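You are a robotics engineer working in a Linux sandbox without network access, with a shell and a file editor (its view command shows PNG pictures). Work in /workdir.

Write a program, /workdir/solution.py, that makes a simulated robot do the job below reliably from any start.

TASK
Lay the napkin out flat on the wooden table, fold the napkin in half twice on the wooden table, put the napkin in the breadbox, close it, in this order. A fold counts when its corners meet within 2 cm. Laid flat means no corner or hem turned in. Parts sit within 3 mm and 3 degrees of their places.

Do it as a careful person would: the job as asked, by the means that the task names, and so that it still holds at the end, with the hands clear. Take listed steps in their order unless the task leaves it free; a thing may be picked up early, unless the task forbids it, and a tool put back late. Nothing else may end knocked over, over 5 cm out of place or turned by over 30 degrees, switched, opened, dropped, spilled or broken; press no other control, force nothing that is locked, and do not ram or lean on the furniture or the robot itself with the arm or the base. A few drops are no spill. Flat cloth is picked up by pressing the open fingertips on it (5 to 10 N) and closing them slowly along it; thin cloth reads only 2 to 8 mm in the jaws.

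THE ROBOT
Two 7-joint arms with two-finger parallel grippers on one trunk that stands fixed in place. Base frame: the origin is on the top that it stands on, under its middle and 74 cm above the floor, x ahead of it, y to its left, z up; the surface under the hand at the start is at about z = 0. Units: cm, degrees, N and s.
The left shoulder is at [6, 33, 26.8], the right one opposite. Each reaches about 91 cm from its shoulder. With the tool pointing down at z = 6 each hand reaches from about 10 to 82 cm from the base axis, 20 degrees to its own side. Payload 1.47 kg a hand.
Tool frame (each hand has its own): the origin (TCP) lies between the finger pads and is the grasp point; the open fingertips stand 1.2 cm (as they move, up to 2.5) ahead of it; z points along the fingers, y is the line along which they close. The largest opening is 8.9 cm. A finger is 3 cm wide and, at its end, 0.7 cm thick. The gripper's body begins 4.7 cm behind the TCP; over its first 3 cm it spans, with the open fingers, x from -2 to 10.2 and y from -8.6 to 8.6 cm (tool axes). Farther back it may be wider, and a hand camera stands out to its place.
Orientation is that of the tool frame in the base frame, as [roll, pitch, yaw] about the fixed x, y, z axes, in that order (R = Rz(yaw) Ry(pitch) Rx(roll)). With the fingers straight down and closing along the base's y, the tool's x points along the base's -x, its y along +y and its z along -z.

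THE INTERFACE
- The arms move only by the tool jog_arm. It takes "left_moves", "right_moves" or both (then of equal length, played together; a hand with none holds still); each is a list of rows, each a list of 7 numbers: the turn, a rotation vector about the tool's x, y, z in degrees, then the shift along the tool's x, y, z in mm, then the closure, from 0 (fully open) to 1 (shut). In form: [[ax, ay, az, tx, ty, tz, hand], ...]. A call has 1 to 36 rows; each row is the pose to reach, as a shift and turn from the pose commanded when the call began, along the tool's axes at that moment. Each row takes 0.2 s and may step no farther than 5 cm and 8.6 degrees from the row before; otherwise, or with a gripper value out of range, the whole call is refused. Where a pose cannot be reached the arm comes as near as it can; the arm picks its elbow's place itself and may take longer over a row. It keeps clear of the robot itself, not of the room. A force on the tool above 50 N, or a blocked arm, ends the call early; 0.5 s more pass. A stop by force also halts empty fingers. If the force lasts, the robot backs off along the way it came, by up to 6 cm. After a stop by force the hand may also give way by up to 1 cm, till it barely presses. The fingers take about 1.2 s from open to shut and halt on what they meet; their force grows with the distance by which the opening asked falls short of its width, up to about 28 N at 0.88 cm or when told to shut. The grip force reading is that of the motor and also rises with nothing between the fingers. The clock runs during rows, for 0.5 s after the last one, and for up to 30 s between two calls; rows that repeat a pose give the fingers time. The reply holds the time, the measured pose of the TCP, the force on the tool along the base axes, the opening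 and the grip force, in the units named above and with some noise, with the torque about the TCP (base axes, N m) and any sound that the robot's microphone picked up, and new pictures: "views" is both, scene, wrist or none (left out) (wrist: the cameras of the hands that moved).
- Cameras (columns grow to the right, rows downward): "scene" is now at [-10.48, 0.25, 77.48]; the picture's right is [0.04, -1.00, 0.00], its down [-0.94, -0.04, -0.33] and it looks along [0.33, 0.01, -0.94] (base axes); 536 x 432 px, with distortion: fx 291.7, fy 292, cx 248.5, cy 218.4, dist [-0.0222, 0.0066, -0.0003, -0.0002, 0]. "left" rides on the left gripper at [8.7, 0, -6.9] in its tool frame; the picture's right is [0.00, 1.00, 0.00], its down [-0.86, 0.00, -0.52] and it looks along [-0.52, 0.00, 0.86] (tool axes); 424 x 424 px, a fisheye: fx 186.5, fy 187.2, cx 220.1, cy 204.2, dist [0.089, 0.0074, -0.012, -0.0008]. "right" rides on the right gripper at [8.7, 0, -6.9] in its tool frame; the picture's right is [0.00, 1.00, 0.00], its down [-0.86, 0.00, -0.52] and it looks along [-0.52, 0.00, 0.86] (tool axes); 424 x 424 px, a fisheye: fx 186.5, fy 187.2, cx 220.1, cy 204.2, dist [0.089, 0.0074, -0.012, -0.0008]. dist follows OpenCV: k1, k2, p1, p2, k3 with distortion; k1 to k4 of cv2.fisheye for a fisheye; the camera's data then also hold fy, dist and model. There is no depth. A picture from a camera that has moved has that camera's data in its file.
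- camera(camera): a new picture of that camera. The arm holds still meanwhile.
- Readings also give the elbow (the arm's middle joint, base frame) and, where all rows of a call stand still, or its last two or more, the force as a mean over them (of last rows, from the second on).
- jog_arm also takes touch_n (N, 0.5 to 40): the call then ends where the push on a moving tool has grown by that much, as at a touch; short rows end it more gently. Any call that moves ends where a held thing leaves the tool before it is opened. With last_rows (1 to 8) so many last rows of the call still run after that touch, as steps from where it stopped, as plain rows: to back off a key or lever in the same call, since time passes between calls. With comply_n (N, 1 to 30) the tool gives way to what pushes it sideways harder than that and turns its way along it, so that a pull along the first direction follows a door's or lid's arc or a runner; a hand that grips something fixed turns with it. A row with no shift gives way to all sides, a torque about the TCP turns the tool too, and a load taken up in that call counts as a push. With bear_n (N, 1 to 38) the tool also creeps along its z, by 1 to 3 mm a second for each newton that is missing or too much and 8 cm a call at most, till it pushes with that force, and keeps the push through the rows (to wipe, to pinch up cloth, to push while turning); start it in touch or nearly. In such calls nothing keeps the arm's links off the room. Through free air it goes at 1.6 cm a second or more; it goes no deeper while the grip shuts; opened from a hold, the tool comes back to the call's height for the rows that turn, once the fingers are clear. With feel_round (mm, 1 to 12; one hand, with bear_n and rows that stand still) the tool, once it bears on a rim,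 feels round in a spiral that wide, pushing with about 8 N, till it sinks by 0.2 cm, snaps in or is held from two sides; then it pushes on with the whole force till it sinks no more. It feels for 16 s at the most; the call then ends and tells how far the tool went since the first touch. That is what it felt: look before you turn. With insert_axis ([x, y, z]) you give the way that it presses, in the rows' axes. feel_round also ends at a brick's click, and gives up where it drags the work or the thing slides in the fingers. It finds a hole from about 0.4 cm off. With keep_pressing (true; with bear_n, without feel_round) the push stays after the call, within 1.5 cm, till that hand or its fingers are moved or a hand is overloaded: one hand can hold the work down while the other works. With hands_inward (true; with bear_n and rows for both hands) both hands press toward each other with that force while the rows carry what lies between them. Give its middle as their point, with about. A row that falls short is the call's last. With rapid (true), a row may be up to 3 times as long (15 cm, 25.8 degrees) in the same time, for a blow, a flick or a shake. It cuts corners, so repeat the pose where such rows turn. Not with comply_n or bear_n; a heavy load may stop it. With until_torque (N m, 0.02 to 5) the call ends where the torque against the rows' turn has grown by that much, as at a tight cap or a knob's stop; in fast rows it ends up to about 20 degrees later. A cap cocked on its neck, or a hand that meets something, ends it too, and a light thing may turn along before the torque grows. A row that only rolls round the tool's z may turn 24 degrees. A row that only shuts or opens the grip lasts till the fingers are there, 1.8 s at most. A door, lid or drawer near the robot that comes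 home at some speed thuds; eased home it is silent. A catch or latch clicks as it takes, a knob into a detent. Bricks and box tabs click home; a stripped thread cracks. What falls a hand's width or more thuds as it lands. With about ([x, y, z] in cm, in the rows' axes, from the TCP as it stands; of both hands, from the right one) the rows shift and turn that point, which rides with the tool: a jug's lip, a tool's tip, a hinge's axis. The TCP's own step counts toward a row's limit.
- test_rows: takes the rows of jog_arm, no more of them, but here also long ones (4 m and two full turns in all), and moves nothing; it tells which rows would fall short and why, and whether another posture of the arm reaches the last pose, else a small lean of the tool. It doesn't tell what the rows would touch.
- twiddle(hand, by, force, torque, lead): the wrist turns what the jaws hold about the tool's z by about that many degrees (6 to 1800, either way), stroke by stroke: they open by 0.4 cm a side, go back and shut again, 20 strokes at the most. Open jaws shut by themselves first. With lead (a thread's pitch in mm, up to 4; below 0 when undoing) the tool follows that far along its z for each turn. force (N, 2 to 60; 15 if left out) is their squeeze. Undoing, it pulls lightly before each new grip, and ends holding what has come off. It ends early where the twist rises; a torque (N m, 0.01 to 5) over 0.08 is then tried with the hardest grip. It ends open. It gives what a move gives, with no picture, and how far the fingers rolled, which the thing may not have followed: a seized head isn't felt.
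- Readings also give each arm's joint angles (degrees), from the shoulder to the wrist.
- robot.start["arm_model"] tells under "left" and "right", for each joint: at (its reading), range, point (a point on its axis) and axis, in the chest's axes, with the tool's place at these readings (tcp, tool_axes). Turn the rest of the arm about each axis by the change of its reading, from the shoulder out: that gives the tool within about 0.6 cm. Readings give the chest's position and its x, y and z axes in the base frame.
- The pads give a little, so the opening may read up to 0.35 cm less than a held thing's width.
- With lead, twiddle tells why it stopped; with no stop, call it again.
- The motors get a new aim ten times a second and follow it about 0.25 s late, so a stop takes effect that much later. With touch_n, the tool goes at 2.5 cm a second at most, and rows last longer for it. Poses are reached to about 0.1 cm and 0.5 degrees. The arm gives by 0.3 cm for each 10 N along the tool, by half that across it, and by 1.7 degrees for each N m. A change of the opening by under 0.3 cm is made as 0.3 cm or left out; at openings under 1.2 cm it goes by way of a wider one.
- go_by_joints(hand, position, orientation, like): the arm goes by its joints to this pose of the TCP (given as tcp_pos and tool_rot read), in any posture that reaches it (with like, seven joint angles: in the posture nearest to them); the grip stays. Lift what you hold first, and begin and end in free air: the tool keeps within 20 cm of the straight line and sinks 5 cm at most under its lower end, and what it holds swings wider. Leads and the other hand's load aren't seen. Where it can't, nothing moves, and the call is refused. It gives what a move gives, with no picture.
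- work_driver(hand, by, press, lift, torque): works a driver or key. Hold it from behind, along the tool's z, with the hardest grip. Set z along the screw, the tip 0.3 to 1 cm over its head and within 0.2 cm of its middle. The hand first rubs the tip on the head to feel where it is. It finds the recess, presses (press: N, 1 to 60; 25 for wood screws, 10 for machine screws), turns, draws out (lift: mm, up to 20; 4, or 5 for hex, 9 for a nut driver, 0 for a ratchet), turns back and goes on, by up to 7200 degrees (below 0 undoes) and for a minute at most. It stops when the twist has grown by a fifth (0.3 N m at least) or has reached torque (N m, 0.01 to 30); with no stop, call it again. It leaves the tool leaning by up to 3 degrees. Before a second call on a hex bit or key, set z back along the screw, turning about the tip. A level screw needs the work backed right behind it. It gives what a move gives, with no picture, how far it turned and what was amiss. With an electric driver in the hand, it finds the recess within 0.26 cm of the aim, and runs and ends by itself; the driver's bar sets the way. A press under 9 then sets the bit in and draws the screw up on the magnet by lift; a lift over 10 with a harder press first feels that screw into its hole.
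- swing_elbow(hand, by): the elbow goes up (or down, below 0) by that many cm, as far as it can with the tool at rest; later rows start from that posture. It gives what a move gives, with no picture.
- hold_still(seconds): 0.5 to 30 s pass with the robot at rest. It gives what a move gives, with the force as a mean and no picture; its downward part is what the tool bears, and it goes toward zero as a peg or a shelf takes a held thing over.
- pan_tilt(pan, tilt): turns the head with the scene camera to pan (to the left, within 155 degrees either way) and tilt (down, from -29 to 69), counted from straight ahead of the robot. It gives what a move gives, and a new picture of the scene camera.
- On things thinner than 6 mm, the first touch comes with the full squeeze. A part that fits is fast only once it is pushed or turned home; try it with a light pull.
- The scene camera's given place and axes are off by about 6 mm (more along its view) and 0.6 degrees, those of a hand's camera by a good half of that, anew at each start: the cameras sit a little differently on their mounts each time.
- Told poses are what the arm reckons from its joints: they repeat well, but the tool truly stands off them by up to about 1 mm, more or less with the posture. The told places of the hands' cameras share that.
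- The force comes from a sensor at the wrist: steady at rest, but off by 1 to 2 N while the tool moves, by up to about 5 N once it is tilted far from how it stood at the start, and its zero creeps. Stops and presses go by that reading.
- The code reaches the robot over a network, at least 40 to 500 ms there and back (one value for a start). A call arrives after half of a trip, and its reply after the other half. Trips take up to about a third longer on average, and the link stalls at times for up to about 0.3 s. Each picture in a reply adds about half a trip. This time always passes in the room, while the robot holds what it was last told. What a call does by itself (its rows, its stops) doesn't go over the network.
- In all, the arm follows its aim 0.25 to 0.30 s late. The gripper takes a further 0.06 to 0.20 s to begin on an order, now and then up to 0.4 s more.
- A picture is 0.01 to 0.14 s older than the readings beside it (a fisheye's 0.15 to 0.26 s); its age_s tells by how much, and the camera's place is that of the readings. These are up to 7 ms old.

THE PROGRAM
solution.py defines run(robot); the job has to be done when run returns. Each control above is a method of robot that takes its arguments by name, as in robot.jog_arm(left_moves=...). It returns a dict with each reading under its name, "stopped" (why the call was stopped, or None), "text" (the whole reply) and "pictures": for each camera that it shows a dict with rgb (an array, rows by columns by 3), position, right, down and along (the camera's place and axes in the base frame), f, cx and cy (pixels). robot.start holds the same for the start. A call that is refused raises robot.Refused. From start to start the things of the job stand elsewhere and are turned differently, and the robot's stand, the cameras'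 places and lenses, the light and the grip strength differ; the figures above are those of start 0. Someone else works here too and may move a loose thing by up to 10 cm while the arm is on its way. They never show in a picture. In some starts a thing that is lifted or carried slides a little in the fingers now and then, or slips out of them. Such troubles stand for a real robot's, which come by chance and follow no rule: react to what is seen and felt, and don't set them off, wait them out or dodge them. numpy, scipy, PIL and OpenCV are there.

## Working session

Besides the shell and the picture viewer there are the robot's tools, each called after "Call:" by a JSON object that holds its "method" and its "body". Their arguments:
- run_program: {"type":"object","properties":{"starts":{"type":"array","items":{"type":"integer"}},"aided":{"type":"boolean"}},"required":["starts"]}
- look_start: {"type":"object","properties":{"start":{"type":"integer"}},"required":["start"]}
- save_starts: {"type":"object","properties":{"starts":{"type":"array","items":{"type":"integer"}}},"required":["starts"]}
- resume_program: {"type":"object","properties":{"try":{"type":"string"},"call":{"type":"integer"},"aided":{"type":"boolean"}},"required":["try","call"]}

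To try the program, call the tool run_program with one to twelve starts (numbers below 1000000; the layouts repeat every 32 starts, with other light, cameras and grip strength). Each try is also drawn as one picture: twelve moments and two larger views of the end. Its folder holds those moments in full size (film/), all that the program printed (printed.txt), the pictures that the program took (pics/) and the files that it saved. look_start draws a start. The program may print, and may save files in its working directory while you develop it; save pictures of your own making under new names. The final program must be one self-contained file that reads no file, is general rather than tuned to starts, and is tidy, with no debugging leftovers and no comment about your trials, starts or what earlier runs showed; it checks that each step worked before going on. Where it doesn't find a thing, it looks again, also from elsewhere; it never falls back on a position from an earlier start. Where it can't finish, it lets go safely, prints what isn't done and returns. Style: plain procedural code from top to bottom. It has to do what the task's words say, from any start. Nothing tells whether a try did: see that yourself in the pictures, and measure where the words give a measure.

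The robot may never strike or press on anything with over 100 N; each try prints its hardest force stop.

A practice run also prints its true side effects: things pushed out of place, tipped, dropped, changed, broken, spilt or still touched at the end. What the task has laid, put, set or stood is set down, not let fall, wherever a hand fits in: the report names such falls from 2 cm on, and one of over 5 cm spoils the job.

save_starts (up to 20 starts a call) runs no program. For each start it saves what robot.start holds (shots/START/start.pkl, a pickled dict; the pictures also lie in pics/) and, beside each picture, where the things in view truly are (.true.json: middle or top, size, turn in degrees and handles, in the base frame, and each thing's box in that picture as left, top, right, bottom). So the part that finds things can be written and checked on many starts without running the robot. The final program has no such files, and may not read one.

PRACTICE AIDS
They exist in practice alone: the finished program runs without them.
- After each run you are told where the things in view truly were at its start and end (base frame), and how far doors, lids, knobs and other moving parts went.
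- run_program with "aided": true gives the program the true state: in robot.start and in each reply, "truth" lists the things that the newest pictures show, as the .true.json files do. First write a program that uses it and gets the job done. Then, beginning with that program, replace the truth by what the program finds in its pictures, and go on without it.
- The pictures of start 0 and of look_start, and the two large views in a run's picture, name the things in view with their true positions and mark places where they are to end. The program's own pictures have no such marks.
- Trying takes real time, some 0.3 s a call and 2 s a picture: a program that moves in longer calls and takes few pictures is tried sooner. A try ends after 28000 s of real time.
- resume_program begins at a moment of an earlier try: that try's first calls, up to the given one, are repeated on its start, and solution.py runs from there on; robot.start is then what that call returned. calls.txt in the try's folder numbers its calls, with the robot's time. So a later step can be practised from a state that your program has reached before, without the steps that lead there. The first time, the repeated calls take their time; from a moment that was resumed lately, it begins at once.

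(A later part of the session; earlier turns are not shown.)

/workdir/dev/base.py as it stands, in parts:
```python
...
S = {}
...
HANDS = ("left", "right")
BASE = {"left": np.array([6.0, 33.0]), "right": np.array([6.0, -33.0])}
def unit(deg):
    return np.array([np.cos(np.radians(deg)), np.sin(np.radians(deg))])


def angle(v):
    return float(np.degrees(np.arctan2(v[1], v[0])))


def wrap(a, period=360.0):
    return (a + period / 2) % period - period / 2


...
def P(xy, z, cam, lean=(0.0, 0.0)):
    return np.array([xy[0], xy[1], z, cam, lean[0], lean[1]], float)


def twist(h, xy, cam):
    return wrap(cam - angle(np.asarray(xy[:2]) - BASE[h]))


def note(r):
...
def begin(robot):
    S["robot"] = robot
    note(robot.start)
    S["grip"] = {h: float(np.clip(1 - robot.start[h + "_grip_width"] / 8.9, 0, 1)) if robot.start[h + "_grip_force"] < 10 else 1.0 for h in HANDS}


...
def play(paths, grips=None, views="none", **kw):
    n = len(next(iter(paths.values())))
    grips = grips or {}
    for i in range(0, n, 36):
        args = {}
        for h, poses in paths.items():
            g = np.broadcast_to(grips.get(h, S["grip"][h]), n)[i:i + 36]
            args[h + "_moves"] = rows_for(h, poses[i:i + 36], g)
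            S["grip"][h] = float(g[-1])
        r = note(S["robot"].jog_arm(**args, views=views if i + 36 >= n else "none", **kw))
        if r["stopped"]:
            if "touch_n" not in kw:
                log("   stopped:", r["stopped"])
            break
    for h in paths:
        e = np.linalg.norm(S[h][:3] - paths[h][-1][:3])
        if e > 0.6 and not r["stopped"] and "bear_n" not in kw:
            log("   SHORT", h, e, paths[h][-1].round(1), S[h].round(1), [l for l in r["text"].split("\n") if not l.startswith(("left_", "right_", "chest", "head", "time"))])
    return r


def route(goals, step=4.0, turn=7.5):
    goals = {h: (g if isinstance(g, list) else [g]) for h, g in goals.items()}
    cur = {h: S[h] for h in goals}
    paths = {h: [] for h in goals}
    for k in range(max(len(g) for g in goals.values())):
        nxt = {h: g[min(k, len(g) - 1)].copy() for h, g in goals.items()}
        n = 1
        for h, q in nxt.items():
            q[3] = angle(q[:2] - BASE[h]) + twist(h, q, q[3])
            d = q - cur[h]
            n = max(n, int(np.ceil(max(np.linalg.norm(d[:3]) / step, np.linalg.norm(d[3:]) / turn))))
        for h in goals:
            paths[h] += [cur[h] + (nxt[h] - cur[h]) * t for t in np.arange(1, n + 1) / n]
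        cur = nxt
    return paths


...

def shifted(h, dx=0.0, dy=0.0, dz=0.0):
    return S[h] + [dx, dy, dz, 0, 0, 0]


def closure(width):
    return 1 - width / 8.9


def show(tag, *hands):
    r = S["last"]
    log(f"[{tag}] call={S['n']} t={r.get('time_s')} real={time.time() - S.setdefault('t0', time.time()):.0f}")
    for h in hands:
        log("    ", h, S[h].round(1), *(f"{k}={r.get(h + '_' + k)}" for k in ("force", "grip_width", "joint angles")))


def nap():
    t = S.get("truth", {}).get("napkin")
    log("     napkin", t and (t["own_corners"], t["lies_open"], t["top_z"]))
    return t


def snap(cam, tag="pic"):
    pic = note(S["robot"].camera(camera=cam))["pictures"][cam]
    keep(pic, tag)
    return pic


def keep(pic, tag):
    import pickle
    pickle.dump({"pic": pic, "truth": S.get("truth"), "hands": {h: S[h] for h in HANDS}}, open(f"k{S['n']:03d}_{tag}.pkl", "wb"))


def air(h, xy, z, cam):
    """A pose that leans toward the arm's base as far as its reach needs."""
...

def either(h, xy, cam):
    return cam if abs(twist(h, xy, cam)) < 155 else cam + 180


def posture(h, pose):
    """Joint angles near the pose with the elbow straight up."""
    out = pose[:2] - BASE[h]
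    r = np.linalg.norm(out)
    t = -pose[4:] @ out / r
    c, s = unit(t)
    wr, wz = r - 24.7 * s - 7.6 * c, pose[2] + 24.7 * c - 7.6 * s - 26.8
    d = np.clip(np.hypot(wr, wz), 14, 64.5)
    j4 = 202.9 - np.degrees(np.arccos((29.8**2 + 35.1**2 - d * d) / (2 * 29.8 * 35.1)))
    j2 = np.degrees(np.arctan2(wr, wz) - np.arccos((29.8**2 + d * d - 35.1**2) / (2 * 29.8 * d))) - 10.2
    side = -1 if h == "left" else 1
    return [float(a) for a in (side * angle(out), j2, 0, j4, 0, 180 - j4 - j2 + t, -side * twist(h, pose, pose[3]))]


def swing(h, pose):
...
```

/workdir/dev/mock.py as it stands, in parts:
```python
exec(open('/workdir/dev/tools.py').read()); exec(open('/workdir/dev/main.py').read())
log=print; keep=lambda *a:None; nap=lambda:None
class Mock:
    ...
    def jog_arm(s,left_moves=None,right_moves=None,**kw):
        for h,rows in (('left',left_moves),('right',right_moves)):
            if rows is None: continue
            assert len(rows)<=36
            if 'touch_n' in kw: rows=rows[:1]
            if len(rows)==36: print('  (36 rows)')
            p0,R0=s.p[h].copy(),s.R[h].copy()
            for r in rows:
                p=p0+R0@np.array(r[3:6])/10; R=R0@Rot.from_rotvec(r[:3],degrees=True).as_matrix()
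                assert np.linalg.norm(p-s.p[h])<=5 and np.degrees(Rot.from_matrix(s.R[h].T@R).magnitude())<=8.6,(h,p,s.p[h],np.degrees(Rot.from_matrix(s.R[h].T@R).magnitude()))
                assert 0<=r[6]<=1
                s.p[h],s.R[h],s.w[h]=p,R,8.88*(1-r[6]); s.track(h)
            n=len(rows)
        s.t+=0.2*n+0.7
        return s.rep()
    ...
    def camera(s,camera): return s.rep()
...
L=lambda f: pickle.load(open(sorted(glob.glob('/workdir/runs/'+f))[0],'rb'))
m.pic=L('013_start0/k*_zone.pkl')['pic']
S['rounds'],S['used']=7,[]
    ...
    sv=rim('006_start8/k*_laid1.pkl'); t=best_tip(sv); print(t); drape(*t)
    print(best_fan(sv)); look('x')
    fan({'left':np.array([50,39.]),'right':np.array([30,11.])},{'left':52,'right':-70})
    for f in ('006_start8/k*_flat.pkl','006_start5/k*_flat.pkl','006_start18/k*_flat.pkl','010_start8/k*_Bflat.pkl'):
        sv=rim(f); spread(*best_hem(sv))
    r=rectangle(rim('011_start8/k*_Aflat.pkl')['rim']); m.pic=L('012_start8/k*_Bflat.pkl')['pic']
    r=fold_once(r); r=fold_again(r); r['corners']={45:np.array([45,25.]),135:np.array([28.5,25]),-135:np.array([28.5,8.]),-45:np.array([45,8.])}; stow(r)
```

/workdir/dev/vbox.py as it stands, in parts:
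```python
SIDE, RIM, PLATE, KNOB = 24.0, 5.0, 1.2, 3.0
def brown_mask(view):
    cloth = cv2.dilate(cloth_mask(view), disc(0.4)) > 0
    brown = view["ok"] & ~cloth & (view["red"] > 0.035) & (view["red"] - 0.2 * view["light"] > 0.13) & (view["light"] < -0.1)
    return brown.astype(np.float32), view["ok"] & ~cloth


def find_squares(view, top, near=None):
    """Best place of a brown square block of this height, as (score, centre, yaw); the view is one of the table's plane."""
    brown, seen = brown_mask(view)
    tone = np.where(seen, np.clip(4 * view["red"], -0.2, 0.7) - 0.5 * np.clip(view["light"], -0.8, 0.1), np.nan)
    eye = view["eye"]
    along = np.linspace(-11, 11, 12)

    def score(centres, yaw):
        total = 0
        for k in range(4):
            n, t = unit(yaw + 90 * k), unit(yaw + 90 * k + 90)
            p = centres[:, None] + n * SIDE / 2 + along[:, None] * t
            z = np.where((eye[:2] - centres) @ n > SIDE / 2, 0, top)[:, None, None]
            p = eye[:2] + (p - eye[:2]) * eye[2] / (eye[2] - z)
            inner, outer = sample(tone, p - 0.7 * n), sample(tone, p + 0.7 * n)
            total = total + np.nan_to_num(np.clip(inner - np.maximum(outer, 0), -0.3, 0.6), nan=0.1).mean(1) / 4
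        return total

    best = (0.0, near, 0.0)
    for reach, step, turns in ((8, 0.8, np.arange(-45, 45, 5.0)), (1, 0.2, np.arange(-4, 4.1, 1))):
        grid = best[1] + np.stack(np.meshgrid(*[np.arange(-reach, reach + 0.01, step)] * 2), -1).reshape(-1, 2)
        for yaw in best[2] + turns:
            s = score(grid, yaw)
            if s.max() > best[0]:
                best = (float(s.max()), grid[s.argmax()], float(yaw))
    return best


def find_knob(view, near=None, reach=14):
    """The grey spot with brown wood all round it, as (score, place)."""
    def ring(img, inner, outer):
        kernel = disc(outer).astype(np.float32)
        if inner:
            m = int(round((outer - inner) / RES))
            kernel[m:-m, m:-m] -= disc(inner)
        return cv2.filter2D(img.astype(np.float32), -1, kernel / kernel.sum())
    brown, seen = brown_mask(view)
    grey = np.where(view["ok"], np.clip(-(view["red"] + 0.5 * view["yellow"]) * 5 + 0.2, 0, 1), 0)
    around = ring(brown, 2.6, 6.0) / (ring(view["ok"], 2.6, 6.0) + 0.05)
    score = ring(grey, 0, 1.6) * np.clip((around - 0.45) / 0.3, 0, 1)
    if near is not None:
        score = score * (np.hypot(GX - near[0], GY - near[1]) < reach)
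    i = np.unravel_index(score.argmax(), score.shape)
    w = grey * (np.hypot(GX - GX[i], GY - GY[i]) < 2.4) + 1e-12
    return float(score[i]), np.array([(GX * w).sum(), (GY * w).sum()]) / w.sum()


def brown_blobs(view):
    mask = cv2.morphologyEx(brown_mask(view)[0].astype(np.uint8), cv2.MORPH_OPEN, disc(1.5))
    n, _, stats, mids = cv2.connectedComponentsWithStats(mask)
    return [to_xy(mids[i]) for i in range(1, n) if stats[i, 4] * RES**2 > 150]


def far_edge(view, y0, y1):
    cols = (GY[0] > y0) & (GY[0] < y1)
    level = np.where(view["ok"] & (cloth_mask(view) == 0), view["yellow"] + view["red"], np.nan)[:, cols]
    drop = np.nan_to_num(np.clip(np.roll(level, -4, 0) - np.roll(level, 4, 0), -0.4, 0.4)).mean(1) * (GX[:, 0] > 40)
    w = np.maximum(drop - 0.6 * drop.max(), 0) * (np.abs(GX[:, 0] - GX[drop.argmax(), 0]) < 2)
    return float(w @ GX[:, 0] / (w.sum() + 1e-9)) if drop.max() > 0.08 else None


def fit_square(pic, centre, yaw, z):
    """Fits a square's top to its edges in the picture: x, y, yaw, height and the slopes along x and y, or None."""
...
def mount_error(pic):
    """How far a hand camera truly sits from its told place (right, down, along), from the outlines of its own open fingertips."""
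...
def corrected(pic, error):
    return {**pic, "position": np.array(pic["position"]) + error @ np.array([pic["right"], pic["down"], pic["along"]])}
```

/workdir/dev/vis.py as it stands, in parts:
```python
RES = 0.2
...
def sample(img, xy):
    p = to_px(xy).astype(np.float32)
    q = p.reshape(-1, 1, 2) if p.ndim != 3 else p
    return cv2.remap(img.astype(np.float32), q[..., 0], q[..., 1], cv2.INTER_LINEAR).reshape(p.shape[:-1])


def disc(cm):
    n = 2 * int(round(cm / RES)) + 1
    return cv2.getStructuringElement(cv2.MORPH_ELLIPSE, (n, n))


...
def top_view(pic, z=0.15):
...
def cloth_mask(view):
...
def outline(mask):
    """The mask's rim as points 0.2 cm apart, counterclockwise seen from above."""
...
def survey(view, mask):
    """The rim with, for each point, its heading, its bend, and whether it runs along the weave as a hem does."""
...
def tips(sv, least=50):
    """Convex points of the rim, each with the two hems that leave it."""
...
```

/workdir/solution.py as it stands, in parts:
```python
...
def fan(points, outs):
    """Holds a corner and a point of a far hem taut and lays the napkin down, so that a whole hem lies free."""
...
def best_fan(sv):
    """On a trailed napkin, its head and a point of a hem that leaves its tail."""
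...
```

View /workdir/pics/a.png

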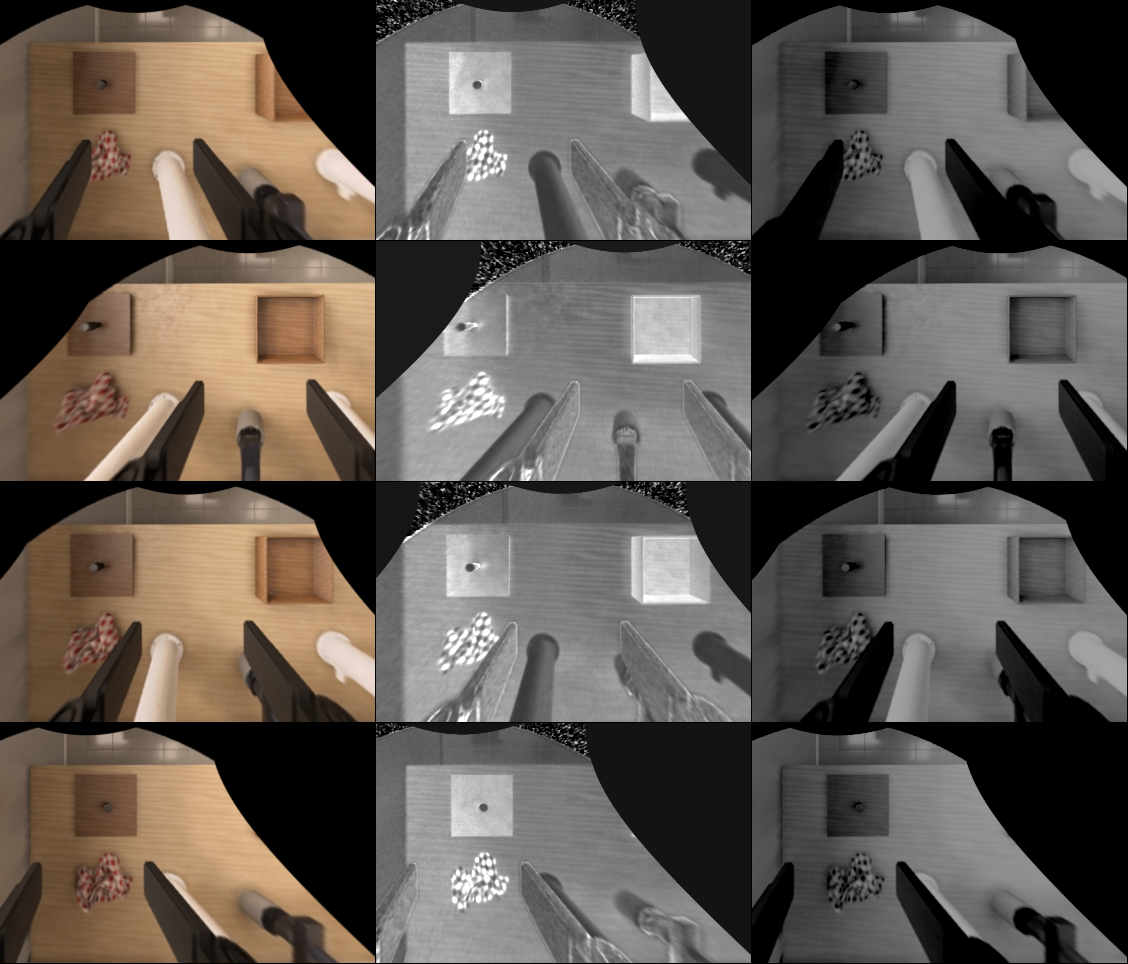

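```bash
cd /workdir/dev; cp main.py main_v1.py; cp base.py base_v1.py; cp vbox.py vbox_v1.py
python - <<'E'
import re
s=open('base.py').read()
a=s.index('def route('); b=s.index('def shifted(')
s=s[:a]+'''def between(h, a, b, t, curved):
    q = a + (b - a) * t
    if curved:
        u, v = a[:2] - BASE[h], b[:2] - BASE[h]
        q[:2] = BASE[h] + unit(angle(u) * (1 - t) + angle(v) * t) * (np.linalg.norm(u) * (1 - t) + np.linalg.norm(v) * t)
    return q


def route(goals, step=4.0, turn=7.5, curved=False):
    goals = {h: (g if isinstance(g, list) else [g]) for h, g in goals.items()}
    cur = {h: S[h] for h in goals}
    paths = {h: [] for h in goals}
    for k in range(max(len(g) for g in goals.values())):
        nxt = {h: g[min(k, len(g) - 1)].copy() for h, g in goals.items()}
        n = 1
        for h, q in nxt.items():
            q[3] = angle(q[:2] - BASE[h]) + twist(h, q, q[3])
            d = 10 * np.diff([between(h, cur[h], q, t, curved) for t in np.linspace(0, 1, 11)], axis=0)
            n = max(n, int(np.ceil(max(np.linalg.norm(d[:, :3], axis=1).max() / step, np.linalg.norm(d[0, 3:]) / turn))))
        for h in goals:
            paths[h] += [between(h, cur[h], nxt[h], t, curved) for t in np.arange(1, n + 1) / n]
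        cur = nxt
    return paths


def move(goals, step=4.0, turn=7.5, curved=False, **kw):
    return play(route(goals, step, turn, curved), **kw)


'''+s[b:]
s=s.replace('''log("   stopped:", r["stopped"])''','''log("   STOPPED:", r["stopped"], *((h, S[h].round(0), r[h + "_elbow"], r[h + "_joint angles"]) for h in paths))''')
a=s.index('def either('); b=s.index('def posture(')
s=s[:a]+s[b:]
s=s.replace('''"hands": {h: S[h] for h in HANDS}}''','''"hands": {h: S[h] for h in HANDS}, "S": {k: S[k] for k in ("mount", "box", "lid", "edge") if k in S}}''')
s=s.replace('''    t = S.get("truth", {}).get("napkin")
    log("     napkin", t and (t["own_corners"], t["lies_open"], t["top_z"]))
    return t''','''    t = S.get("truth", {}).get("napkin")
    if t:
        k = np.array(t["own_corners"])
        d = np.linalg.norm(k[:, None] - k, axis=2)[np.triu_indices(4, 1)]
        log("     napkin", t["own_corners"], t["lies_open"], t["top_z"], "apart", np.sort(d).round(1))
    return t


def lid_truth():
    for name in ("breadbox", "breadbox lid"):
        t = S.get("truth", {}).get(name)
        if t:
            log("     true", name, t.get("centre"), t.get("yaw"), t.get("tilt"), t.get("foot_top_z"))''')
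open('base.py','w').write(s)
s=open('vbox.py').read()
a=s.index('def find_squares('); b=s.index('def find_knob(')
s=s[:a]+'''def find_square(view, top, near):
    """Best place of a brown square block of this height, as (score, [x, y, yaw]); the view is one of the table's plane."""
    tone = 4 * np.clip(view["red"], 0, 0.3) - 0.5 * np.clip(view["light"], -1.6, 0.3)
    tone[view["yellow"] + view["red"] < -0.2] = 0
    tone[~brown_mask(view)[1]] = np.nan
    eye = view["eye"]
    along = np.linspace(-11, 11, 12)

    def score(centres, yaw):
        total = 0
        for k in range(4):
            n, t = unit(yaw + 90 * k), unit(yaw + 90 * k + 90)
            p = centres[:, None] + n * SIDE / 2 + along[:, None] * t
            z = np.where((eye[:2] - centres) @ n > SIDE / 2, 0, top)[:, None, None]
            p = eye[:2] + (p - eye[:2]) * eye[2] / (eye[2] - z)
            total = total + np.nan_to_num(np.clip(sample(tone, p - 0.7 * n) - sample(tone, p + 0.7 * n), -0.3, 0.6), nan=0.1).mean(1) / 4
        return total

    best = (0.0, np.r_[near[:2], 0.0])
    for reach, step, turns in ((12, 1.0, np.arange(-45, 45, 5.0)), (1, 0.2, np.arange(-4, 4.1, 1))):
        grid = best[1][:2] + np.stack(np.meshgrid(*[np.arange(-reach, reach + 0.01, step)] * 2), -1).reshape(-1, 2)
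        for yaw in best[1][2] + turns:
            s = score(grid, yaw)
            if s.max() > best[0]:
                best = (float(s.max()), np.r_[grid[s.argmax()], wrap(yaw, 90)])
    return best


'''+s[b:]
a=s.index('def brown_blobs('); b=s.index('def far_edge(')
s=s[:a]+s[b:]
open('vbox.py','w').write(s)
E
cat > main.py <<'E'


CLOTH = 33.6
BITE = 3.0


class Trouble(Exception):
    pass


def at(q, z):
    return np.r_[q[:2], z, q[3:]]


def off(q, xy, dz=0.0):
    return q + np.r_[xy, dz, 0, 0, 0]


def width(h):
    return S["last"][h + "_grip_width"]


def picture(h, tag):
    pic = corrected(note(S["robot"].camera(camera=h))["pictures"][h], S["mount"][h])
    keep(pic, tag)
    return pic


def go(h, pose, grip=None):
    """Through free air to the pose; by the joints if the elbow has wandered or the turn is long."""
    joints = S["last"][h + "_joint angles"]
    if abs(joints[2]) > 40 or abs(joints[4]) > 50 or abs(twist(h, pose, pose[3]) - twist(h, S[h], S[h][3])) > 150:
        swing(h, pose)
    grips = None if grip is None else {h: grip}
    if move({h: [pose, pose]}, 4.5, 8.3, curved=True, grips=grips)["stopped"] or np.linalg.norm(S[h][:3] - pose[:3]) > 1.5:
        swing(h, pose)
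        move({h: pose}, grips=grips)


def rise(z=14):
    """Lifts the low hands; the right one first comes out from under the left arm."""
    if S["right"][1] > 26:
        move({"right": at(off(S["right"], [3, 22 - S["right"][1]]), max(S["right"][2], 8))})
    low = {h: at(S[h], z) for h in HANDS if S[h][2] < z - 3}
    if low:
        move(low)


def park_right():
    pose = P([32, S["box"][1] - 4], 20, -45)
    if np.abs(S["right"] - pose).max() > 1.5:
        go("right", pose, 0)


def zone():
    """The free stretch of table between the box and the lid."""
    half = lambda q: SIDE / 2 * np.abs(unit(q[2])).sum()
    return S["box"][1] + half(S["box"]), S["lid"][1] - half(S["lid"])


def update_things(view):
    for name, top in (("box", RIM), ("lid", PLATE)):
        if np.linalg.norm(view["eye"][:2] - S[name][:2]) < 48:
            score, place = find_square(view, top, S[name])
            if score > 0.27:
                if np.linalg.norm(place[:2] - S[name][:2]) > 2:
                    log("   MOVED", name, S[name].round(1), place.round(1), round(score, 2))
                S[name] = place


def look(tag, xy=None, z=27, cam=0):
    rise()
    park_right()
    go("left", P([37, zone()[0] + 20] if xy is None else xy, z, cam), 0)
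    view = top_view(picture("left", tag), 0.4)
    show(tag); nap()
    return view


def survey_table():
    S["mount"] = {}
    move({"left": shifted("left", dz=0.2), "right": P([36, -16], 28, 150)}, grips={"left": 0, "right": 0})
    swing("right", P([34, -26], 24, -20))
    swing("left", P([40, 2], 30, 0))
    for h in HANDS:
        pic = snap(h, "mount")
        error, quality = mount_error(pic)
        log("mount", h, error.round(2), round(quality, 2))
        S["mount"][h] = error if quality > 0.25 else np.zeros(3)
    for y in (2, 50, 25, 65, -15):
        go("left", P([40, y], 30, 0))
        view = top_view(picture("left", "zone"), 0)
        for near in ([40, y - 16], [40, y + 6]):
            place = find_square(view, 3, near)[1]
            name = "lid" if find_knob(view, place, 7)[0] > 0.3 else "box"
            score, place = find_square(view, PLATE if name == "lid" else RIM, place)
            log("  square", name, round(score, 2), place.round(1))
            if score > 0.35 and name not in S:
                S[name] = place
        if "edge" not in S and far_edge(view, y - 20, y + 20):
            S["edge"] = far_edge(view, y - 20, y + 20) - 0.8
        if cloth_mask(view).any():
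            S["seen"] = outline(cloth_mask(view)).mean(0)
        if all(k in S for k in ("box", "lid", "edge")):
            log("  table", S["box"], S["lid"], S["edge"]); lid_truth()
            return True
    return False


def over(xy):
    """Where the left hand best looks down on a place from."""
    out = np.asarray(xy) - BASE["left"]
    if xy[1] > 42 and xy[0] < 28:
        return BASE["left"] + unit(min(angle(out), 85) - 5) * max(31, np.linalg.norm(out)), 22, min(angle(out), 85) + 65
    return np.array([np.clip(xy[0], 36, 45), max(xy[1], -20)]), 27, 0


def find_napkin(tag):
    """The rim of the napkin, from a view that shows as much of it as can be had."""
    best = None
    for place in (S.pop("seen", None), None, np.array([12.0, 58.0]), np.array([34.0, -10.0]), np.array([40.0, 55.0])):
        for _ in range(2):
            view = look(tag, *(() if place is None else over(place)))
            update_things(view)
            mask = cloth_mask(view)
            if mask.sum() * RES**2 < 25:
                break
            rim = survey(view, mask)
            if best is None or rim["seen"].mean() > best["seen"].mean():
                best = rim
            if rim["seen"].mean() > 0.93:
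                return rim
            place = (rim["rim"].min(0) + rim["rim"].max(0)) / 2
        if best is not None:
            return best
    raise Trouble("the napkin is not in sight")


def surface(xy):
    """Height of what lies under a fingertip here, or None where a finger can't press."""
    for name, inner, top in (("box", SIDE / 2 - 3, 0.6), ("lid", SIDE / 2 + 1, PLATE)):
        d = np.abs(np.array([unit(S[name][2]), unit(S[name][2] + 90)]) @ (xy - S[name][:2])).max()
        if d < inner:
            return None if name == "lid" and d < 5 else top
        if name == "box" and d < SIDE / 2 + 2:
            return None
    return None if xy[0] > S["edge"] + 0.3 else 0.0


def can_pinch(h, xy, out):
    heights = [surface(xy), surface(xy + 4.6 * unit(out))]
    clear = np.linalg.norm(xy) > 14 and (np.linalg.norm(xy - BASE["right"]) > 20 if h == "left" else xy[1] < 28)
    return None not in heights and heights[0] == heights[1] and 22 < np.linalg.norm(xy - BASE[h]) < 78 and clear


def hold(h, xy, z, cam):
    """Like air, and the right hand leans clear of the left arm where it passes under it."""
    pose = air(h, xy, z, cam)
    if h == "right" and xy[0] < 36:
        pose[5] = min(pose[5], -np.clip(xy[1] - 26, 0, 10))
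    return pose


def reach_down(spots, opening):
    """Brings each hand just over its spot, given with its camera's bearing; it leans only so that both fingertips stay level."""
    poses = {}
    for h, (xy, cam) in spots.items():
        out = xy - BASE[h]
        lean = air(h, xy, 3, cam)[4:] + out / np.linalg.norm(out) * 2 * max(0, 26 - np.linalg.norm(out))
        share = lean @ unit(cam) / (np.linalg.norm(lean) + 1e-9)
        poses[h] = P(xy, (surface(xy) or 0) + 3.2, cam, unit(cam) * np.linalg.norm(lean) * share / max(share**2, 0.4))
    rise(11)
    for h in HANDS:
        if h in poses:
            go(h, at(poses[h], 11), closure(opening))
    move({h: at(q, 7.5) for h, q in poses.items()})
    move(poses, 1.0, touch_n=10)
    if any(np.linalg.norm(S[h][:3] - q[:3]) > 1.2 for h, q in poses.items()):
        show("short", *poses)
        raise Trouble("a hand could not get down to the napkin")


def pinch(bites, opening=4.6, force=7):
    """bites: for each hand, where its inner finger presses, the bearing to its outer finger, and its camera's bearing."""
    reach_down({h: (xy + unit(out) * opening / 2, cam) for h, (xy, out, cam) in bites.items()}, opening)
    widths = [opening] * 4 + list(np.linspace(opening, 0, 7)[1:]) + [0]
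    play({h: [off(S[h], -unit(bites[h][1]) * (opening - w) * 0.45) + [0, 0, 0, 0.3 * (i % 2), 0, 0] for i, w in enumerate(widths)] for h in bites},
         grips={h: [closure(w) for w in widths] for h in bites}, bear_n=force)
    show("pinch", *bites)
    if any(width(h) < 0.1 for h in bites):
        raise Trouble("a pinch came up empty")


def carry(goals, step=4.0, **kw):
    r = move(goals, step, **kw)
    if (r["stopped"] and "touch_n" not in kw) or any(width(h) < 0.1 for h in goals):
        show("lost", *goals)
        raise Trouble("the napkin was lost or a hand was stopped")


def let_go(hands, opening=3.0):
    play({h: [S[h]] for h in hands}, grips={h: closure(opening) for h in hands})


def stroke(outs):
    """Pins the cloth with one finger and strokes it flat with the other."""
    widths = [0.4] * 5 + list(np.linspace(0.4, 6.4, 8)[1:]) + [6.4]
    play({h: [off(S[h], unit(outs[h]) * (w - 0.4) * 0.5) for w in widths] for h in outs}, grips={h: [closure(w) for w in widths] for h in outs}, bear_n=3)
    move({h: shifted(h, dz=5) for h in outs}, step=2.5)


def smooth(outs):
    """Lets go of the corners and strokes them flat."""
    let_go(outs)
    q = {h: S[h].copy() for h in outs}
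    for h in outs:
        if np.linalg.norm(q[h][4:]) < 3:
            q[h][4:] = -4 * unit(outs[h])
    move({h: shifted(h, dz=3) for h in outs}, step=2.5)
    move({h: [off(q[h], -unit(outs[h]) * 2.5, 2.5), off(q[h], -unit(outs[h]) * 2.5, 0.2)] for h in outs}, step=1.5, grips={h: closure(0.4) for h in outs})
    stroke(outs)


def recover():
    """Sets down whatever is still held and opens the hands."""
    held = [h for h in HANDS if S["grip"][h] > 0.97 and width(h) > 0.1]
    if any(S[h][2] > 7 for h in held):
        if len(held) == 2:
            let_go(["right"])
            held = ["left"]
        h, middle = held[0], np.array([38, zone()[0] + 14])
        other = "left" if h == "right" else "right"
        let_go([other])
        move({other: shifted(other, dy=6 if h == "right" else -6, dz=max(0, 14 - S[other][2]))})
        go(other, P([40, zone()[0] + 50] if h == "right" else [32, S["box"][1] - 4], 24, 0))
        move({h: [air(h, middle, max(S[h][2], 36), S[h][3]), air(h, middle + [4, 10], 5, S[h][3])]}, curved=True)
    let_go(HANDS)


def cam_for(h, xy, out, ends=()):
    """Of the two camera bearings that close along out, the one that twists the wrist least, here and at the ends of the carry."""
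    def cost(cam):
        first = twist(h, xy, cam)
        return max([abs(first)] + [abs(first + turn - angle(p - BASE[h]) + angle(xy - BASE[h])) for p, turn in ends])
    return min((out + 90, out - 90), key=cost)


def drape(xy, out):
    """Hangs the napkin from one point and trails it across the table, so that its lowest corner lies free."""
    h, (y0, y1) = "left", zone()
    pinch({h: (xy, out, cam_for(h, xy, out))})
    end, way = np.array([S["edge"] - 5, min(y1 - 5, y0 + 41)]), unit(52)
    start = end - 49 * way
    bearing, roll = angle(S[h][:2] - BASE[h]), twist(h, S[h], S[h][3])
    first, last = (-38, -38) if roll < 55 else (70, 142)
    up = BASE[h] + unit(bearing) * np.clip(np.linalg.norm(S[h][:2] - BASE[h]), 34, 45)
    carry({h: [at(S[h], 14), air(h, up, 50, bearing + roll), air(h, start + 4 * way, 52, first)]}, 4.5, curved=True)
    carry({h: [air(h, start + s * way, z, first + (last - first) * s / 49) for s, z in ((1, 48), (22, 30), (42, 11), (49, 4))]}, 3.5)
    let_go([h])
    S["used"] = [xy, end]


def abreast(mid, z, line, gap, cams):
    """Both hands on a line of this bearing from the right one to the left one."""
    return {h: hold(h, mid + side * unit(line) * gap / 2, z, cams[h]) for h, side in (("left", 1), ("right", -1))}


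def together(*stages):
    return {h: [s[h] for s in stages] for h in HANDS}


def span():
    """The middle between the hands, the bearing from the right one to the left one, and their distance."""
    d = S["left"][:2] - S["right"][:2]
    return S["right"][:2] + d / 2, angle(d), np.linalg.norm(d)


def spread(points, outs, side):
    """Takes the two ends of a hem, hangs the napkin from them and lays it out between the box and the lid. side: 1 if the cloth lies left of the line from right to left hand."""
    y0 = zone()[0]
    line = angle(points["left"] - points["right"])
    x = min(S["edge"] - 3.6, 52.5)
    turns = {h: -line + {"left": 45, "right": 135}[h] - (outs[h] - line) % 180 for h in HANDS}
    ends = {"left": np.array([x, y0 + 36]), "right": np.array([x - 30, y0 + 36])}
    cams = {h: cam_for(h, points[h], outs[h], [(ends[h], turns[h]), (ends[h] - [0, 33], turns[h] / 2 - line / 2)]) for h in HANDS}
    pinch({h: (points[h], outs[h], cams[h]) for h in HANDS})
    cam_at = lambda t, u: {h: cams[h] - line * t + (turns[h] + line) * u for h in HANDS}
    mid, _, gap = span()
    gap, hang = gap - 0.3, np.array([x - 15, y0 + 2])
    first = np.clip(mid + 10 * unit(line + 90 * side), [32, y0 + 6], [44, y0 + 24])
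    carry(together(abreast(mid, 7, line, gap, cams), abreast(first, 22, line, gap, cam_at(0, 0.3)),
                   abreast((first + hang) / 2, 36, line / 2, gap, cam_at(0.5, 0.5)), abreast(hang, 39, 0, gap, cam_at(1, 0.7))), 3.5)
    if gap < 29.4:
        carry(abreast(hang, 39, 0, 30.2, cam_at(1, 0.7)), 0.5, touch_n=2.5)
        gap = span()[2] - 0.2
        show("taut", *HANDS)
    stages = ((0.5, 37, 0.7), (7, 31.5, 0.8), (19, 19.5, 1), (31, 8, 1), (35.5, 6, 1), (34.2, 3.2, 1), (35.8, 3.1, 1))
    carry(together(*[abreast(np.array([x - gap / 2, y0 + y]), z, 0, gap, cam_at(1, u)) for y, z, u in stages]), 3)
    show("down", *HANDS)
    smooth({"right": 135, "left": 45})


def corner_near(rim, guess, out, span=7.0):
    """Where the two edges that leave a corner meet, or None if they aren't seen."""
    normals, levels = [], []
    for side in (1, -1):
        t, n = unit(out + 180 + 45 * side), unit(out - 45 * side)
        s, d = (rim - guess) @ t, (rim - guess) @ n
        near = (s > 2.5) & (s < span) & (np.abs(d) < np.minimum(s - 0.5, 3.5))
        if near.sum() < 10:
            return None
        normals.append(n)
        levels.append(guess @ n + np.median(d[near]))
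    return np.linalg.solve(normals, levels)


def rectangle(rim):
    """The corners of a roughly oblong rim by their bearings, its yaw, its four sides, and how far each corner's tip falls short."""
    if len(rim) < 100:
        raise Trouble("the napkin is not in sight")
    box = cv2.boxPoints(cv2.minAreaRect(rim.astype(np.float32))).astype(float)
    yaw = wrap(angle(box[1] - box[0]), 90)
    corners, short = {}, {}
    for out in (45, 135, -135, -45):
        c = box[np.argmax(box @ unit(out + yaw))]
        for _ in range(2):
            better = corner_near(rim, c, out + yaw, 9)
            c = c if better is None else better
        corners[out], short[out] = c, c @ unit(out + yaw) - (rim @ unit(out + yaw)).max()
    c = np.array(list(corners.values()))
    sides = np.linalg.norm(c - np.roll(c, -1, 0), axis=1)
    area = cv2.contourArea(rim.astype(np.float32))
    dent = max(cv2.pointPolygonTest(c.astype(np.float32), tuple(map(float, p)), True) for p in rim[::3])
    log("   rect", {k: v.round(1).tolist() for k, v in corners.items()}, "yaw", round(yaw), "sides", sides.round(1), "short", np.round(list(short.values()), 1), "area", round(area), "dent", round(dent, 1))
    return {"corners": corners, "yaw": yaw, "sides": sides, "short": short, "area": area, "dent": dent}


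def lies_open(r):
    return r["sides"].min() > CLOTH - 0.9 and r["area"] > 0.975 * CLOTH**2


def lies_well(r):
    """Whether the hands can get at it for the first fold."""
    c = r["corners"]
    return abs(r["yaw"]) < 12 and 3 < c[-45][1] - zone()[0] < 14 and max(c[45][0], c[-45][0]) < S["edge"] + 0.5 and c[-135][0] > 14


def best_hem(sv):
    """The best whole hem on the rim that the two hands can take: their points, bearings and the cloth's side."""
    o, n = sv["rim"], len(sv["rim"])
    ends = [t["i"] for t in tips(sv, 35)]
    best = (0, None)
    for i in ends:
        for j in ends:
            run = np.arange(i, i + (j - i) % n) % n
            length, chord = 0.2 * len(run), np.linalg.norm(o[j] - o[i])
            if not 26 < length < 38 or chord < max(0.85 * length, 25.5) or chord > 35:
                continue
            share = sv["hem"][run[10:-10]].mean()
            score = share - 0.04 * abs(chord - 32.3) + min(sv["bend"][i], 80) / 400 + min(sv["bend"][j], 80) / 400
            grips = []
            for k, way in ((i, 1), (j, -1)):
                along = angle(o[(k + 35 * way) % n] - o[(k + 5 * way) % n])
                opening = np.clip(180 - sv["bend"][k], 50, 90)
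                out = along + 180 + way * opening / 2
                grips.append((o[k] - unit(out) * 2.6, out))
            log("   hem?", o[i].round(1), o[j].round(1), round(chord, 1), round(share, 2), round(score, 2))
            for (right, left), side in ((grips, 1), (grips[::-1], -1)):
                line = angle(left[0] - right[0])
                cost = 0.001 * abs(line)
                if share > 0.6 and -30 < line < 150 and can_pinch("right", *right) and can_pinch("left", *left) and score - cost > best[0]:
                    best = (score - cost, ({"right": right[0], "left": left[0]}, {"right": right[1], "left": left[1]}, side))
    return best[1]


def best_tip(sv):
    """The point to hang the napkin from: a corner if one shows, else whatever stands out farthest."""
    o = sv["rim"]
    centre = o.mean(0)
    options = [(t["at"], t["out"], min(t["bend"], 100) / 10 + 0.5 * np.minimum(t["runs"], 12).sum()) for t in tips(sv, 40)]
    options += [(o[i], sv["heading"][i] - 90, -10) for i in range(0, len(o), 10)]
    options += [(p + unit(out) * 2.4, out, -30) for p in (centre + o[::20]) / 2 for out in (0, 90)]
    options = [(p - unit(out) * 2.4, out, score + 0.5 * np.linalg.norm(p - centre) - 2 * max(0, 27 - np.linalg.norm(p - BASE["left"])) - 12 * sum(np.linalg.norm(p - q) < 6 for q in S["used"])) for p, out, score in options]
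    options = [t for t in options if can_pinch("left", t[0], t[1])]
    if not options:
        raise Trouble("no part of the napkin can be reached")
    return max(options, key=lambda t: t[2])[:2]


def press_out(r, curled):
    """Strokes curled corners of the open napkin flat."""
    picks = {"right": -135, "left": -45 if -45 in curled else 45}
    outs = {h: out + r["yaw"] for h, out in picks.items() if out in curled}
    spots = {h: r["corners"][picks[h]] - unit(outs[h]) * (r["short"][picks[h]] + 4) for h in outs}
    reach_down({h: (spots[h], cam_for(h, spots[h], outs[h])) for h in outs}, 0.4)
    stroke(outs)


def lay_flat():
    """Works the napkin open until it lies flat, and gives its rectangle."""
    last, before = None, 0
    while S["rounds"] > 0:
        S["rounds"] -= 1
        try:
            if np.diff(zone())[0] < 43.5:
                push_lid_aside()
            sv = find_napkin("u%02d" % (ROUNDS - S["rounds"]))
            r = rectangle(sv["rim"])
            curled = [out for out, short in r["short"].items() if short > 1.15]
            if lies_open(r) and lies_well(r) and not curled and r["dent"] < 1.2:
                return r
            hem = best_hem(sv)
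            if lies_open(r) and lies_well(r) and curled and 135 not in curled and last != "press":
                log("-> press", curled)
                last = "press"
                press_out(r, curled)
            elif hem and (last != "spread" or r["area"] > min(before + 60, 1000)):
                log("-> spread", hem)
                last, before = "spread", r["area"]
                spread(*hem)
            else:
                xy, out = best_tip(sv)
                log("-> drape", xy.round(1), round(out))
                last, S["used"] = "drape", [xy]
                drape(xy, out)
        except Trouble as e:
            log("   TROUBLE:", e)
            recover()
    raise Trouble("the napkin would not lie flat")


def find_again(tag, targets, outs):
    """The corners near these places, as the hands' cameras see them now."""
    found = {}
    for h in HANDS:
        view = top_view(picture(h, tag + "m"), 0.3)
        rim = outline(cloth_mask(view))
        if len(rim):
            rim = rim[sample(cv2.erode(view["ok"].astype(np.uint8), disc(0.4)), rim) > 0.5]
        found[h] = corner_near(rim, targets[h], outs[h], 6.5)
        for _ in range(2):
            found[h] = None if found[h] is None else corner_near(rim, found[h], outs[h], 6.5)
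        log("   target", h, targets[h].round(1), None if found[h] is None else found[h].round(1))
    moved = [found[h] - targets[h] for h in HANDS if found[h] is not None]
    nap()
    return {h: targets[h] + (np.mean(moved, 0) if moved else 0) if found[h] is None else found[h] for h in HANDS}


def turn_over(tag, targets, outs, insets, cams):
    """Carries the held corners in an arc onto their partners, which the hands' cameras find again on the way."""
    start, gap = {h: S[h] for h in HANDS}, span()[2]

    def ends():
        p = {h: targets[h] + insets[h] for h in HANDS}
        return abreast((p["left"] + p["right"]) / 2, 3.3, angle(p["left"] - p["right"]), gap, cams)

    end = ends()
    carry({h: [at(start[h] + (end[h] - start[h]) * t, z) for t, z in ((0.35, 13), (0.6, 12), (0.74, 10.5), (0.74, 10.5))] for h in HANDS}, 2.5)
    targets = find_again(tag, targets, outs)
    end = ends()
    way = unit(span()[1] + 90)
    way *= np.sign(way @ (end["left"] - S["left"])[:2])
    carry({h: [off(end[h], -0.6 * way, 3), off(end[h], -1.4 * way, 0.1), end[h], end[h]] for h in HANDS}, 2.5)
    show("down", *HANDS)
    picture("right", tag + "d"); nap()


def fold_once(r):
    c, yaw = r["corners"], r["yaw"]
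    pinch({"right": (c[-135] - unit(-135 + yaw) * BITE, -135 + yaw, -45 + yaw), "left": (c[-45] - unit(-45 + yaw) * BITE, -45 + yaw, 45 + yaw)})
    picture("right", "Ap"); nap()
    pull = unit(yaw - 90) * np.clip(c[135][1] - max(26, zone()[0] + 26), 0, 13)
    carry({h: [off(S[h], 0.15 * pull, 5), off(S[h], 1.15 * pull, 7)] for h in HANDS}, 2.5)
    outs = {"right": 135 + yaw, "left": 45 + yaw}
    turn_over("A", {"right": c[135] + pull, "left": c[45] + pull}, outs, {h: -unit(outs[h]) * (BITE - 0.3) for h in HANDS}, {"right": 45 + yaw, "left": -45 + yaw})
    smooth(outs)
    return rectangle(outline(cloth_mask(look("half", [37, c[135][1] + pull[1] - 8], 22))))


def take_far_end(r, bite, margin, opening):
    c, yaw = r["corners"], r["yaw"]
    pinch({"right": (c[-45] - unit(yaw) * bite + unit(yaw + 90) * margin, yaw, yaw - 90), "left": (c[45] - unit(yaw) * bite - unit(yaw + 90) * margin, yaw, yaw + 90)}, opening)


def fold_again(r):
    c, yaw = r["corners"], r["yaw"]
    take_far_end(r, 3.0, 1.5, 4.6)
    picture("right", "Bp"); nap()
    pull = max(0.0, 28.5 - c[135][0]) * unit(yaw)
    carry({h: [hold(h, S[h][:2] + t * pull, z, S[h][3]) for t, z in ((0.15, 7), (1.05, 8))] for h in HANDS}, 2.5)
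    insets = {h: unit(yaw) * 2.7 + unit(yaw + 90) * side * 1.5 for h, side in (("left", -1), ("right", 1))}
    turn_over("B", {"right": c[-135] + pull, "left": c[135] + pull}, {"right": -135 + yaw, "left": 135 + yaw}, insets, {"right": yaw - 90, "left": yaw + 90})
    smooth({h: yaw + 180 for h in HANDS})
    return rectangle(outline(cloth_mask(look("quarter", [37, c[135][1] - 8], 18))))


def stow(r):
    take_far_end(r, 3.2, 2.2, 5.2)
    picture("right", "Cp"); nap()
    (mid, line, gap), box, yaw = span(), S["box"][:2], S["box"][2]
    cams, turned = {h: S[h][3] for h in HANDS}, {"right": yaw - 90, "left": yaw + 90}
    carry(together(abreast(mid - [1, 0], 8, line, gap, cams), abreast(mid - [7, 0], 18, line, gap, cams), abreast(mid - [8, 3], 24, line, gap, cams),
                   abreast(box - 8.5 * unit(yaw), 24, 90 + yaw, gap, turned)), 2.2)
    picture("right", "Ch"); nap()
    carry(together(*[abreast(box + s * unit(yaw), z, 90 + yaw, gap, turned) for s, z in ((-8.5, 19), (-7, 15.8), (2, 7), (5.6, 4.2))]), 2.0)
    show("down", *HANDS)
    picture("right", "Cd"); nap()
    let_go(HANDS, 2.5)
    move({h: shifted(h, dz=11) for h in HANDS}, 2.5)
    go("right", P([36, box[1] - 28], 24, -45), 0)
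    go("left", P(box - [4, 0], 19, 0), 0)
    pic = picture("left", "stowed"); nap()
    return rectangle(outline(cloth_mask(top_view(pic, 1.0))))


def measure(name, z):
    """The top of the box or lid as fit_square gives it, seen from straight above."""
    for _ in range(3):
        spot = S[name][:2] - [4, 0]
        go("left", P(spot, z + 14, 0), 0)
        pic = picture("left", name)
        score, place = find_square(top_view(pic, 0), z, S[name])
        fit = fit_square(pic, place[:2], place[2], z) if score > 0.25 else None
        log("   measure", name, round(score, 2), place.round(1), None if fit is None else fit.round(2)); lid_truth()
        if score > 0.25:
            S[name] = place if fit is None else fit[:3]
        if fit is not None and np.linalg.norm(fit[:2] - [4, 0] - spot) < 2.5:
            return fit
    raise Trouble(f"the {name} can't be made out")


def take_lid():
    """Grips the lid's knob, and gives the height of the lid's underside."""
    fit = measure("lid", S.get("lid z", PLATE))
    pose = P(fit[:2] - KNOB * np.radians(fit[4:]) / 2, fit[3] + KNOB - 0.2, fit[2])
    move({"left": at(pose, pose[2] + 4.5)}, grips={"left": closure(6.5)})
    if move({"left": pose}, 1.0, touch_n=5)["stopped"]:
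        raise Trouble("the hand met something over the lid")
    play({"left": [S["left"]] * 2}, grips={"left": 1})
    show("knob", "left")
    if not 2.6 < width("left") < 3.7:
        raise Trouble("the knob was missed")
    return fit[3] - PLATE


def push_lid_aside():
    rise()
    park_right()
    take_lid()
    shift = np.array([0, 47 - np.diff(zone())[0]])
    move({"left": [off(S["left"], [0, 0], 0.5), off(S["left"], shift, 0.5), off(S["left"], shift)]}, 2)
    let_go(["left"], 6.5)
    S["lid"][:2] += shift
    rise()
    measure("lid", PLATE)


def close_box():
    box = measure("box", RIM)
    take_lid()
    h, low = "left", S["left"][2]
    above = P(box[:2], low + RIM + 0.8, box[2])
    beside = off(at(above, low + 0.8), [0, SIDE + 2.5])
    carry({h: [at(S[h], low + 0.8), beside, at(beside, above[2]), above, above]}, 3)
    for _ in range(3):
        fit = fit_square(picture(h, "held"), S[h][:2], S[h][3], S[h][2] - low + PLATE)
        log("   held", None if fit is None else fit.round(2), S[h].round(2)); lid_truth()
        if fit is None:
            break
        miss = box[:3] - fit[:3]
        if np.linalg.norm(miss[:2]) < 0.06 and abs(miss[2]) < 0.4:
            break
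        goal = S[h] + [miss[0], miss[1], 0, miss[2], 0, 0]
        carry({h: [goal, goal]})
    move({h: at(S[h], low + RIM - 1.2)}, 0.3, touch_n=3)
    show("touch", h); picture(h, "touch"); lid_truth()
    q = S[h]
    play({h: [q + [0.2 * unit(a)[0], 0.2 * unit(a)[1], 0, 0.6 * unit(2 * a)[1], 0, 0] for a in range(0, 720, 45)] + [q]}, bear_n=4)
    show("wiggled", h); picture(h, "touch"); lid_truth()
    let_go([h], 6.5)
    move({h: shifted(h, dz=6)})
    S["lid"] = box[:3].copy()
    lid = measure("lid", RIM + 0.6)
    log("   seat", (lid - box).round(2))


ROUNDS = 10


def run(robot):
    begin(robot)
    S["rounds"], S["used"] = ROUNDS, []
    if not survey_table():
        print("not found")
        return
    try:
        stow(fold_again(fold_once(lay_flat())))
        close_box()
    except Trouble as e:
        log("   TROUBLE:", e)
        recover()
        look("last")
E
python - <<'E'
s=open('mock.py').read()
s=s.replace("log=print;","log=print; lid_truth=lambda:None;")
s=s.replace("            if 'touch_n' in kw: rows=rows[:1]\n","")
s=s.replace("m.pic=L('013_start0/k*_zone.pkl')['pic']","m.pic=L('014_start0/k*_zone.pkl')['pic']; S['box']=np.array([38.3,-14,0])")
s=s.replace("""    print(best_fan(sv)); look('x')
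    fan({'left':np.array([50,39.]),'right':np.array([30,11.])},{'left':52,'right':-70})
""","")
s=s.replace("r=fold_once(r); r=fold_again(r);","press_out(r,[-135,45]); r=fold_once(r); r=fold_again(r);")
open('mock.py','w').write(s)
E
python mock.py 2>&1 | cut -c1-200 | grep -v "hem?\|force=" | head -120
```

```text
mount left [-0.2   0.37  0.01] 0.56
mount right [-0.2   0.37  0.01] 0.56
  square box 0.31 [ 37.8 -14.8   2. ]
  square box 0.31 [ 37.8 -14.8   2. ]
  square box 0.28 [40.8 55.8  1. ]
  square lid 0.59 [38.6 58.2  0. ]
  table [ 38.3 -14.    0. ] [38.6 58.2  0. ] 54.041851974181355
True
===== 006_start0/k*_heap.pkl [ 38.3 -14.    0. ] [39.3 58.   0. ]
[x] call=12 t=18.9 real=-0
(array([ 6.75414182, 66.59103452]), 85.33656377038865)
[pinch] call=16 t=26.1 real=0
===== 006_start1/k*_heap.pkl [ 43.3 -14.    0. ] [46.6 62.4  0. ]
[x] call=22 t=44.8 real=0
(array([25.45157397, 51.0575785 ]), 17.19862636006028)
[pinch] call=26 t=53.8 real=0
===== 006_start5/k*_heap.pkl [ 38.3 -19.    0. ] [41.5 59.4  0. ]
[x] call=33 t=72.6 real=0
(array([11.64344429, 59.66222458]), 72.10860609520978)
[pinch] call=37 t=83.0 real=0
===== 006_start8/k*_heap.pkl [43.3 -9.   0. ] [44.3 63.   0. ]
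[x] call=44 t=103.4 real=0
(array([26.26655931, 56.98608601]), -27.260449221346626)
[pinch] call=48 t=111.6 real=1
===== 006_start8/k*_laid1.pkl [43.3 -9.   0. ] [44.3 63.   0. ]
[x] call=54 t=127.1 real=1
[x] call=56 t=128.2 real=1
(array([35.46494906, 14.97765481]), -82.17541032460007)
[pinch] call=60 t=135.6 real=1
===== 006_start8/k*_flat.pkl [43.3 -9.   0. ] [44.3 63.   0. ]
[x] call=66 t=149.7 real=1
[pinch] call=71 t=159.8 real=1
[taut] call=73 t=164.8 real=1
[down] call=74 t=169.7 real=1
===== 006_start5/k*_flat.pkl [ 38.3 -19.    0. ] [41.5 59.4  0. ]
[x] call=84 t=186.6 real=1
[x] call=86 t=187.9 real=1
[pinch] call=91 t=200.8 real=1
[taut] call=93 t=207.8 real=1
[down] call=94 t=212.7 real=1
===== 006_start18/k*_flat.pkl [43.3 -9.   0. ] [45.9 60.3  0. ]
[x] call=104 t=228.4 real=1
[pinch] call=110 t=240.3 real=2
[down] call=112 t=250.3 real=2
===== 010_start8/k*_Bflat.pkl [43.3 -9.   0. ] [44.3 63.   0. ]
[x] call=122 t=266.8 real=2
[pinch] call=127 t=277.3 real=2
[taut] call=129 t=282.7 real=2
[down] call=130 t=287.6 real=2
===== 011_start8/k*_Aflat.pkl [43.3 -9.   0. ] [44.3 63.   0. ]
[x] call=140 t=304.1 real=2
   rect {45: [53.7, 40.8], 135: [20.1, 42.6], -135: [19.5, 9.4], -45: [52.5, 7.6]} yaw -2 sides [33.6 33.2 33.  33.3] short [1.1 0.9 0.7 0. ] area 1100 dent 0.8
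[pinch] call=152 t=331.4 real=2
   target left [53.2 28.5] [54.4 30.3]
   target right [19.6 30.2] [21.1 31.5]
[down] call=158 t=339.5 real=2
[half] call=169 t=355.2 real=2
   rect {45: [54.3, 30.0], 135: [21.2, 31.4], -135: [20.8, 14.9], -45: [53.9, 14.4]} yaw -2 sides [33.2 16.5 33.2 15.6] short [0.3 0.8 0.  0.1] area 537 dent 0.8
[pinch] call=174 t=366.5 real=2
   target left [28.5 31.2] None
   target right [28.1 14.7] None
[down] call=180 t=373.4 real=2
[quarter] call=190 t=388.2 real=2
   rect {45: [54.3, 30.0], 135: [21.2, 31.4], -135: [20.8, 14.9], -45: [53.9, 14.4]} yaw -2 sides [33.2 16.5 33.2 15.6] short [0.3 0.8 0.  0.1] area 537 dent 0.8
[pinch] call=195 t=399.1 real=2
[down] call=199 t=408.3 real=2
   rect {45: [54.1, 29.8], 135: [21.8, 31.2], -135: [21.3, 15.1], -45: [53.7, 14.6]} yaw -2 sides [32.4 16.1 32.4 15.2] short [ 0.3  0.8 -0.1  0.1] area 514 dent 0.7
```

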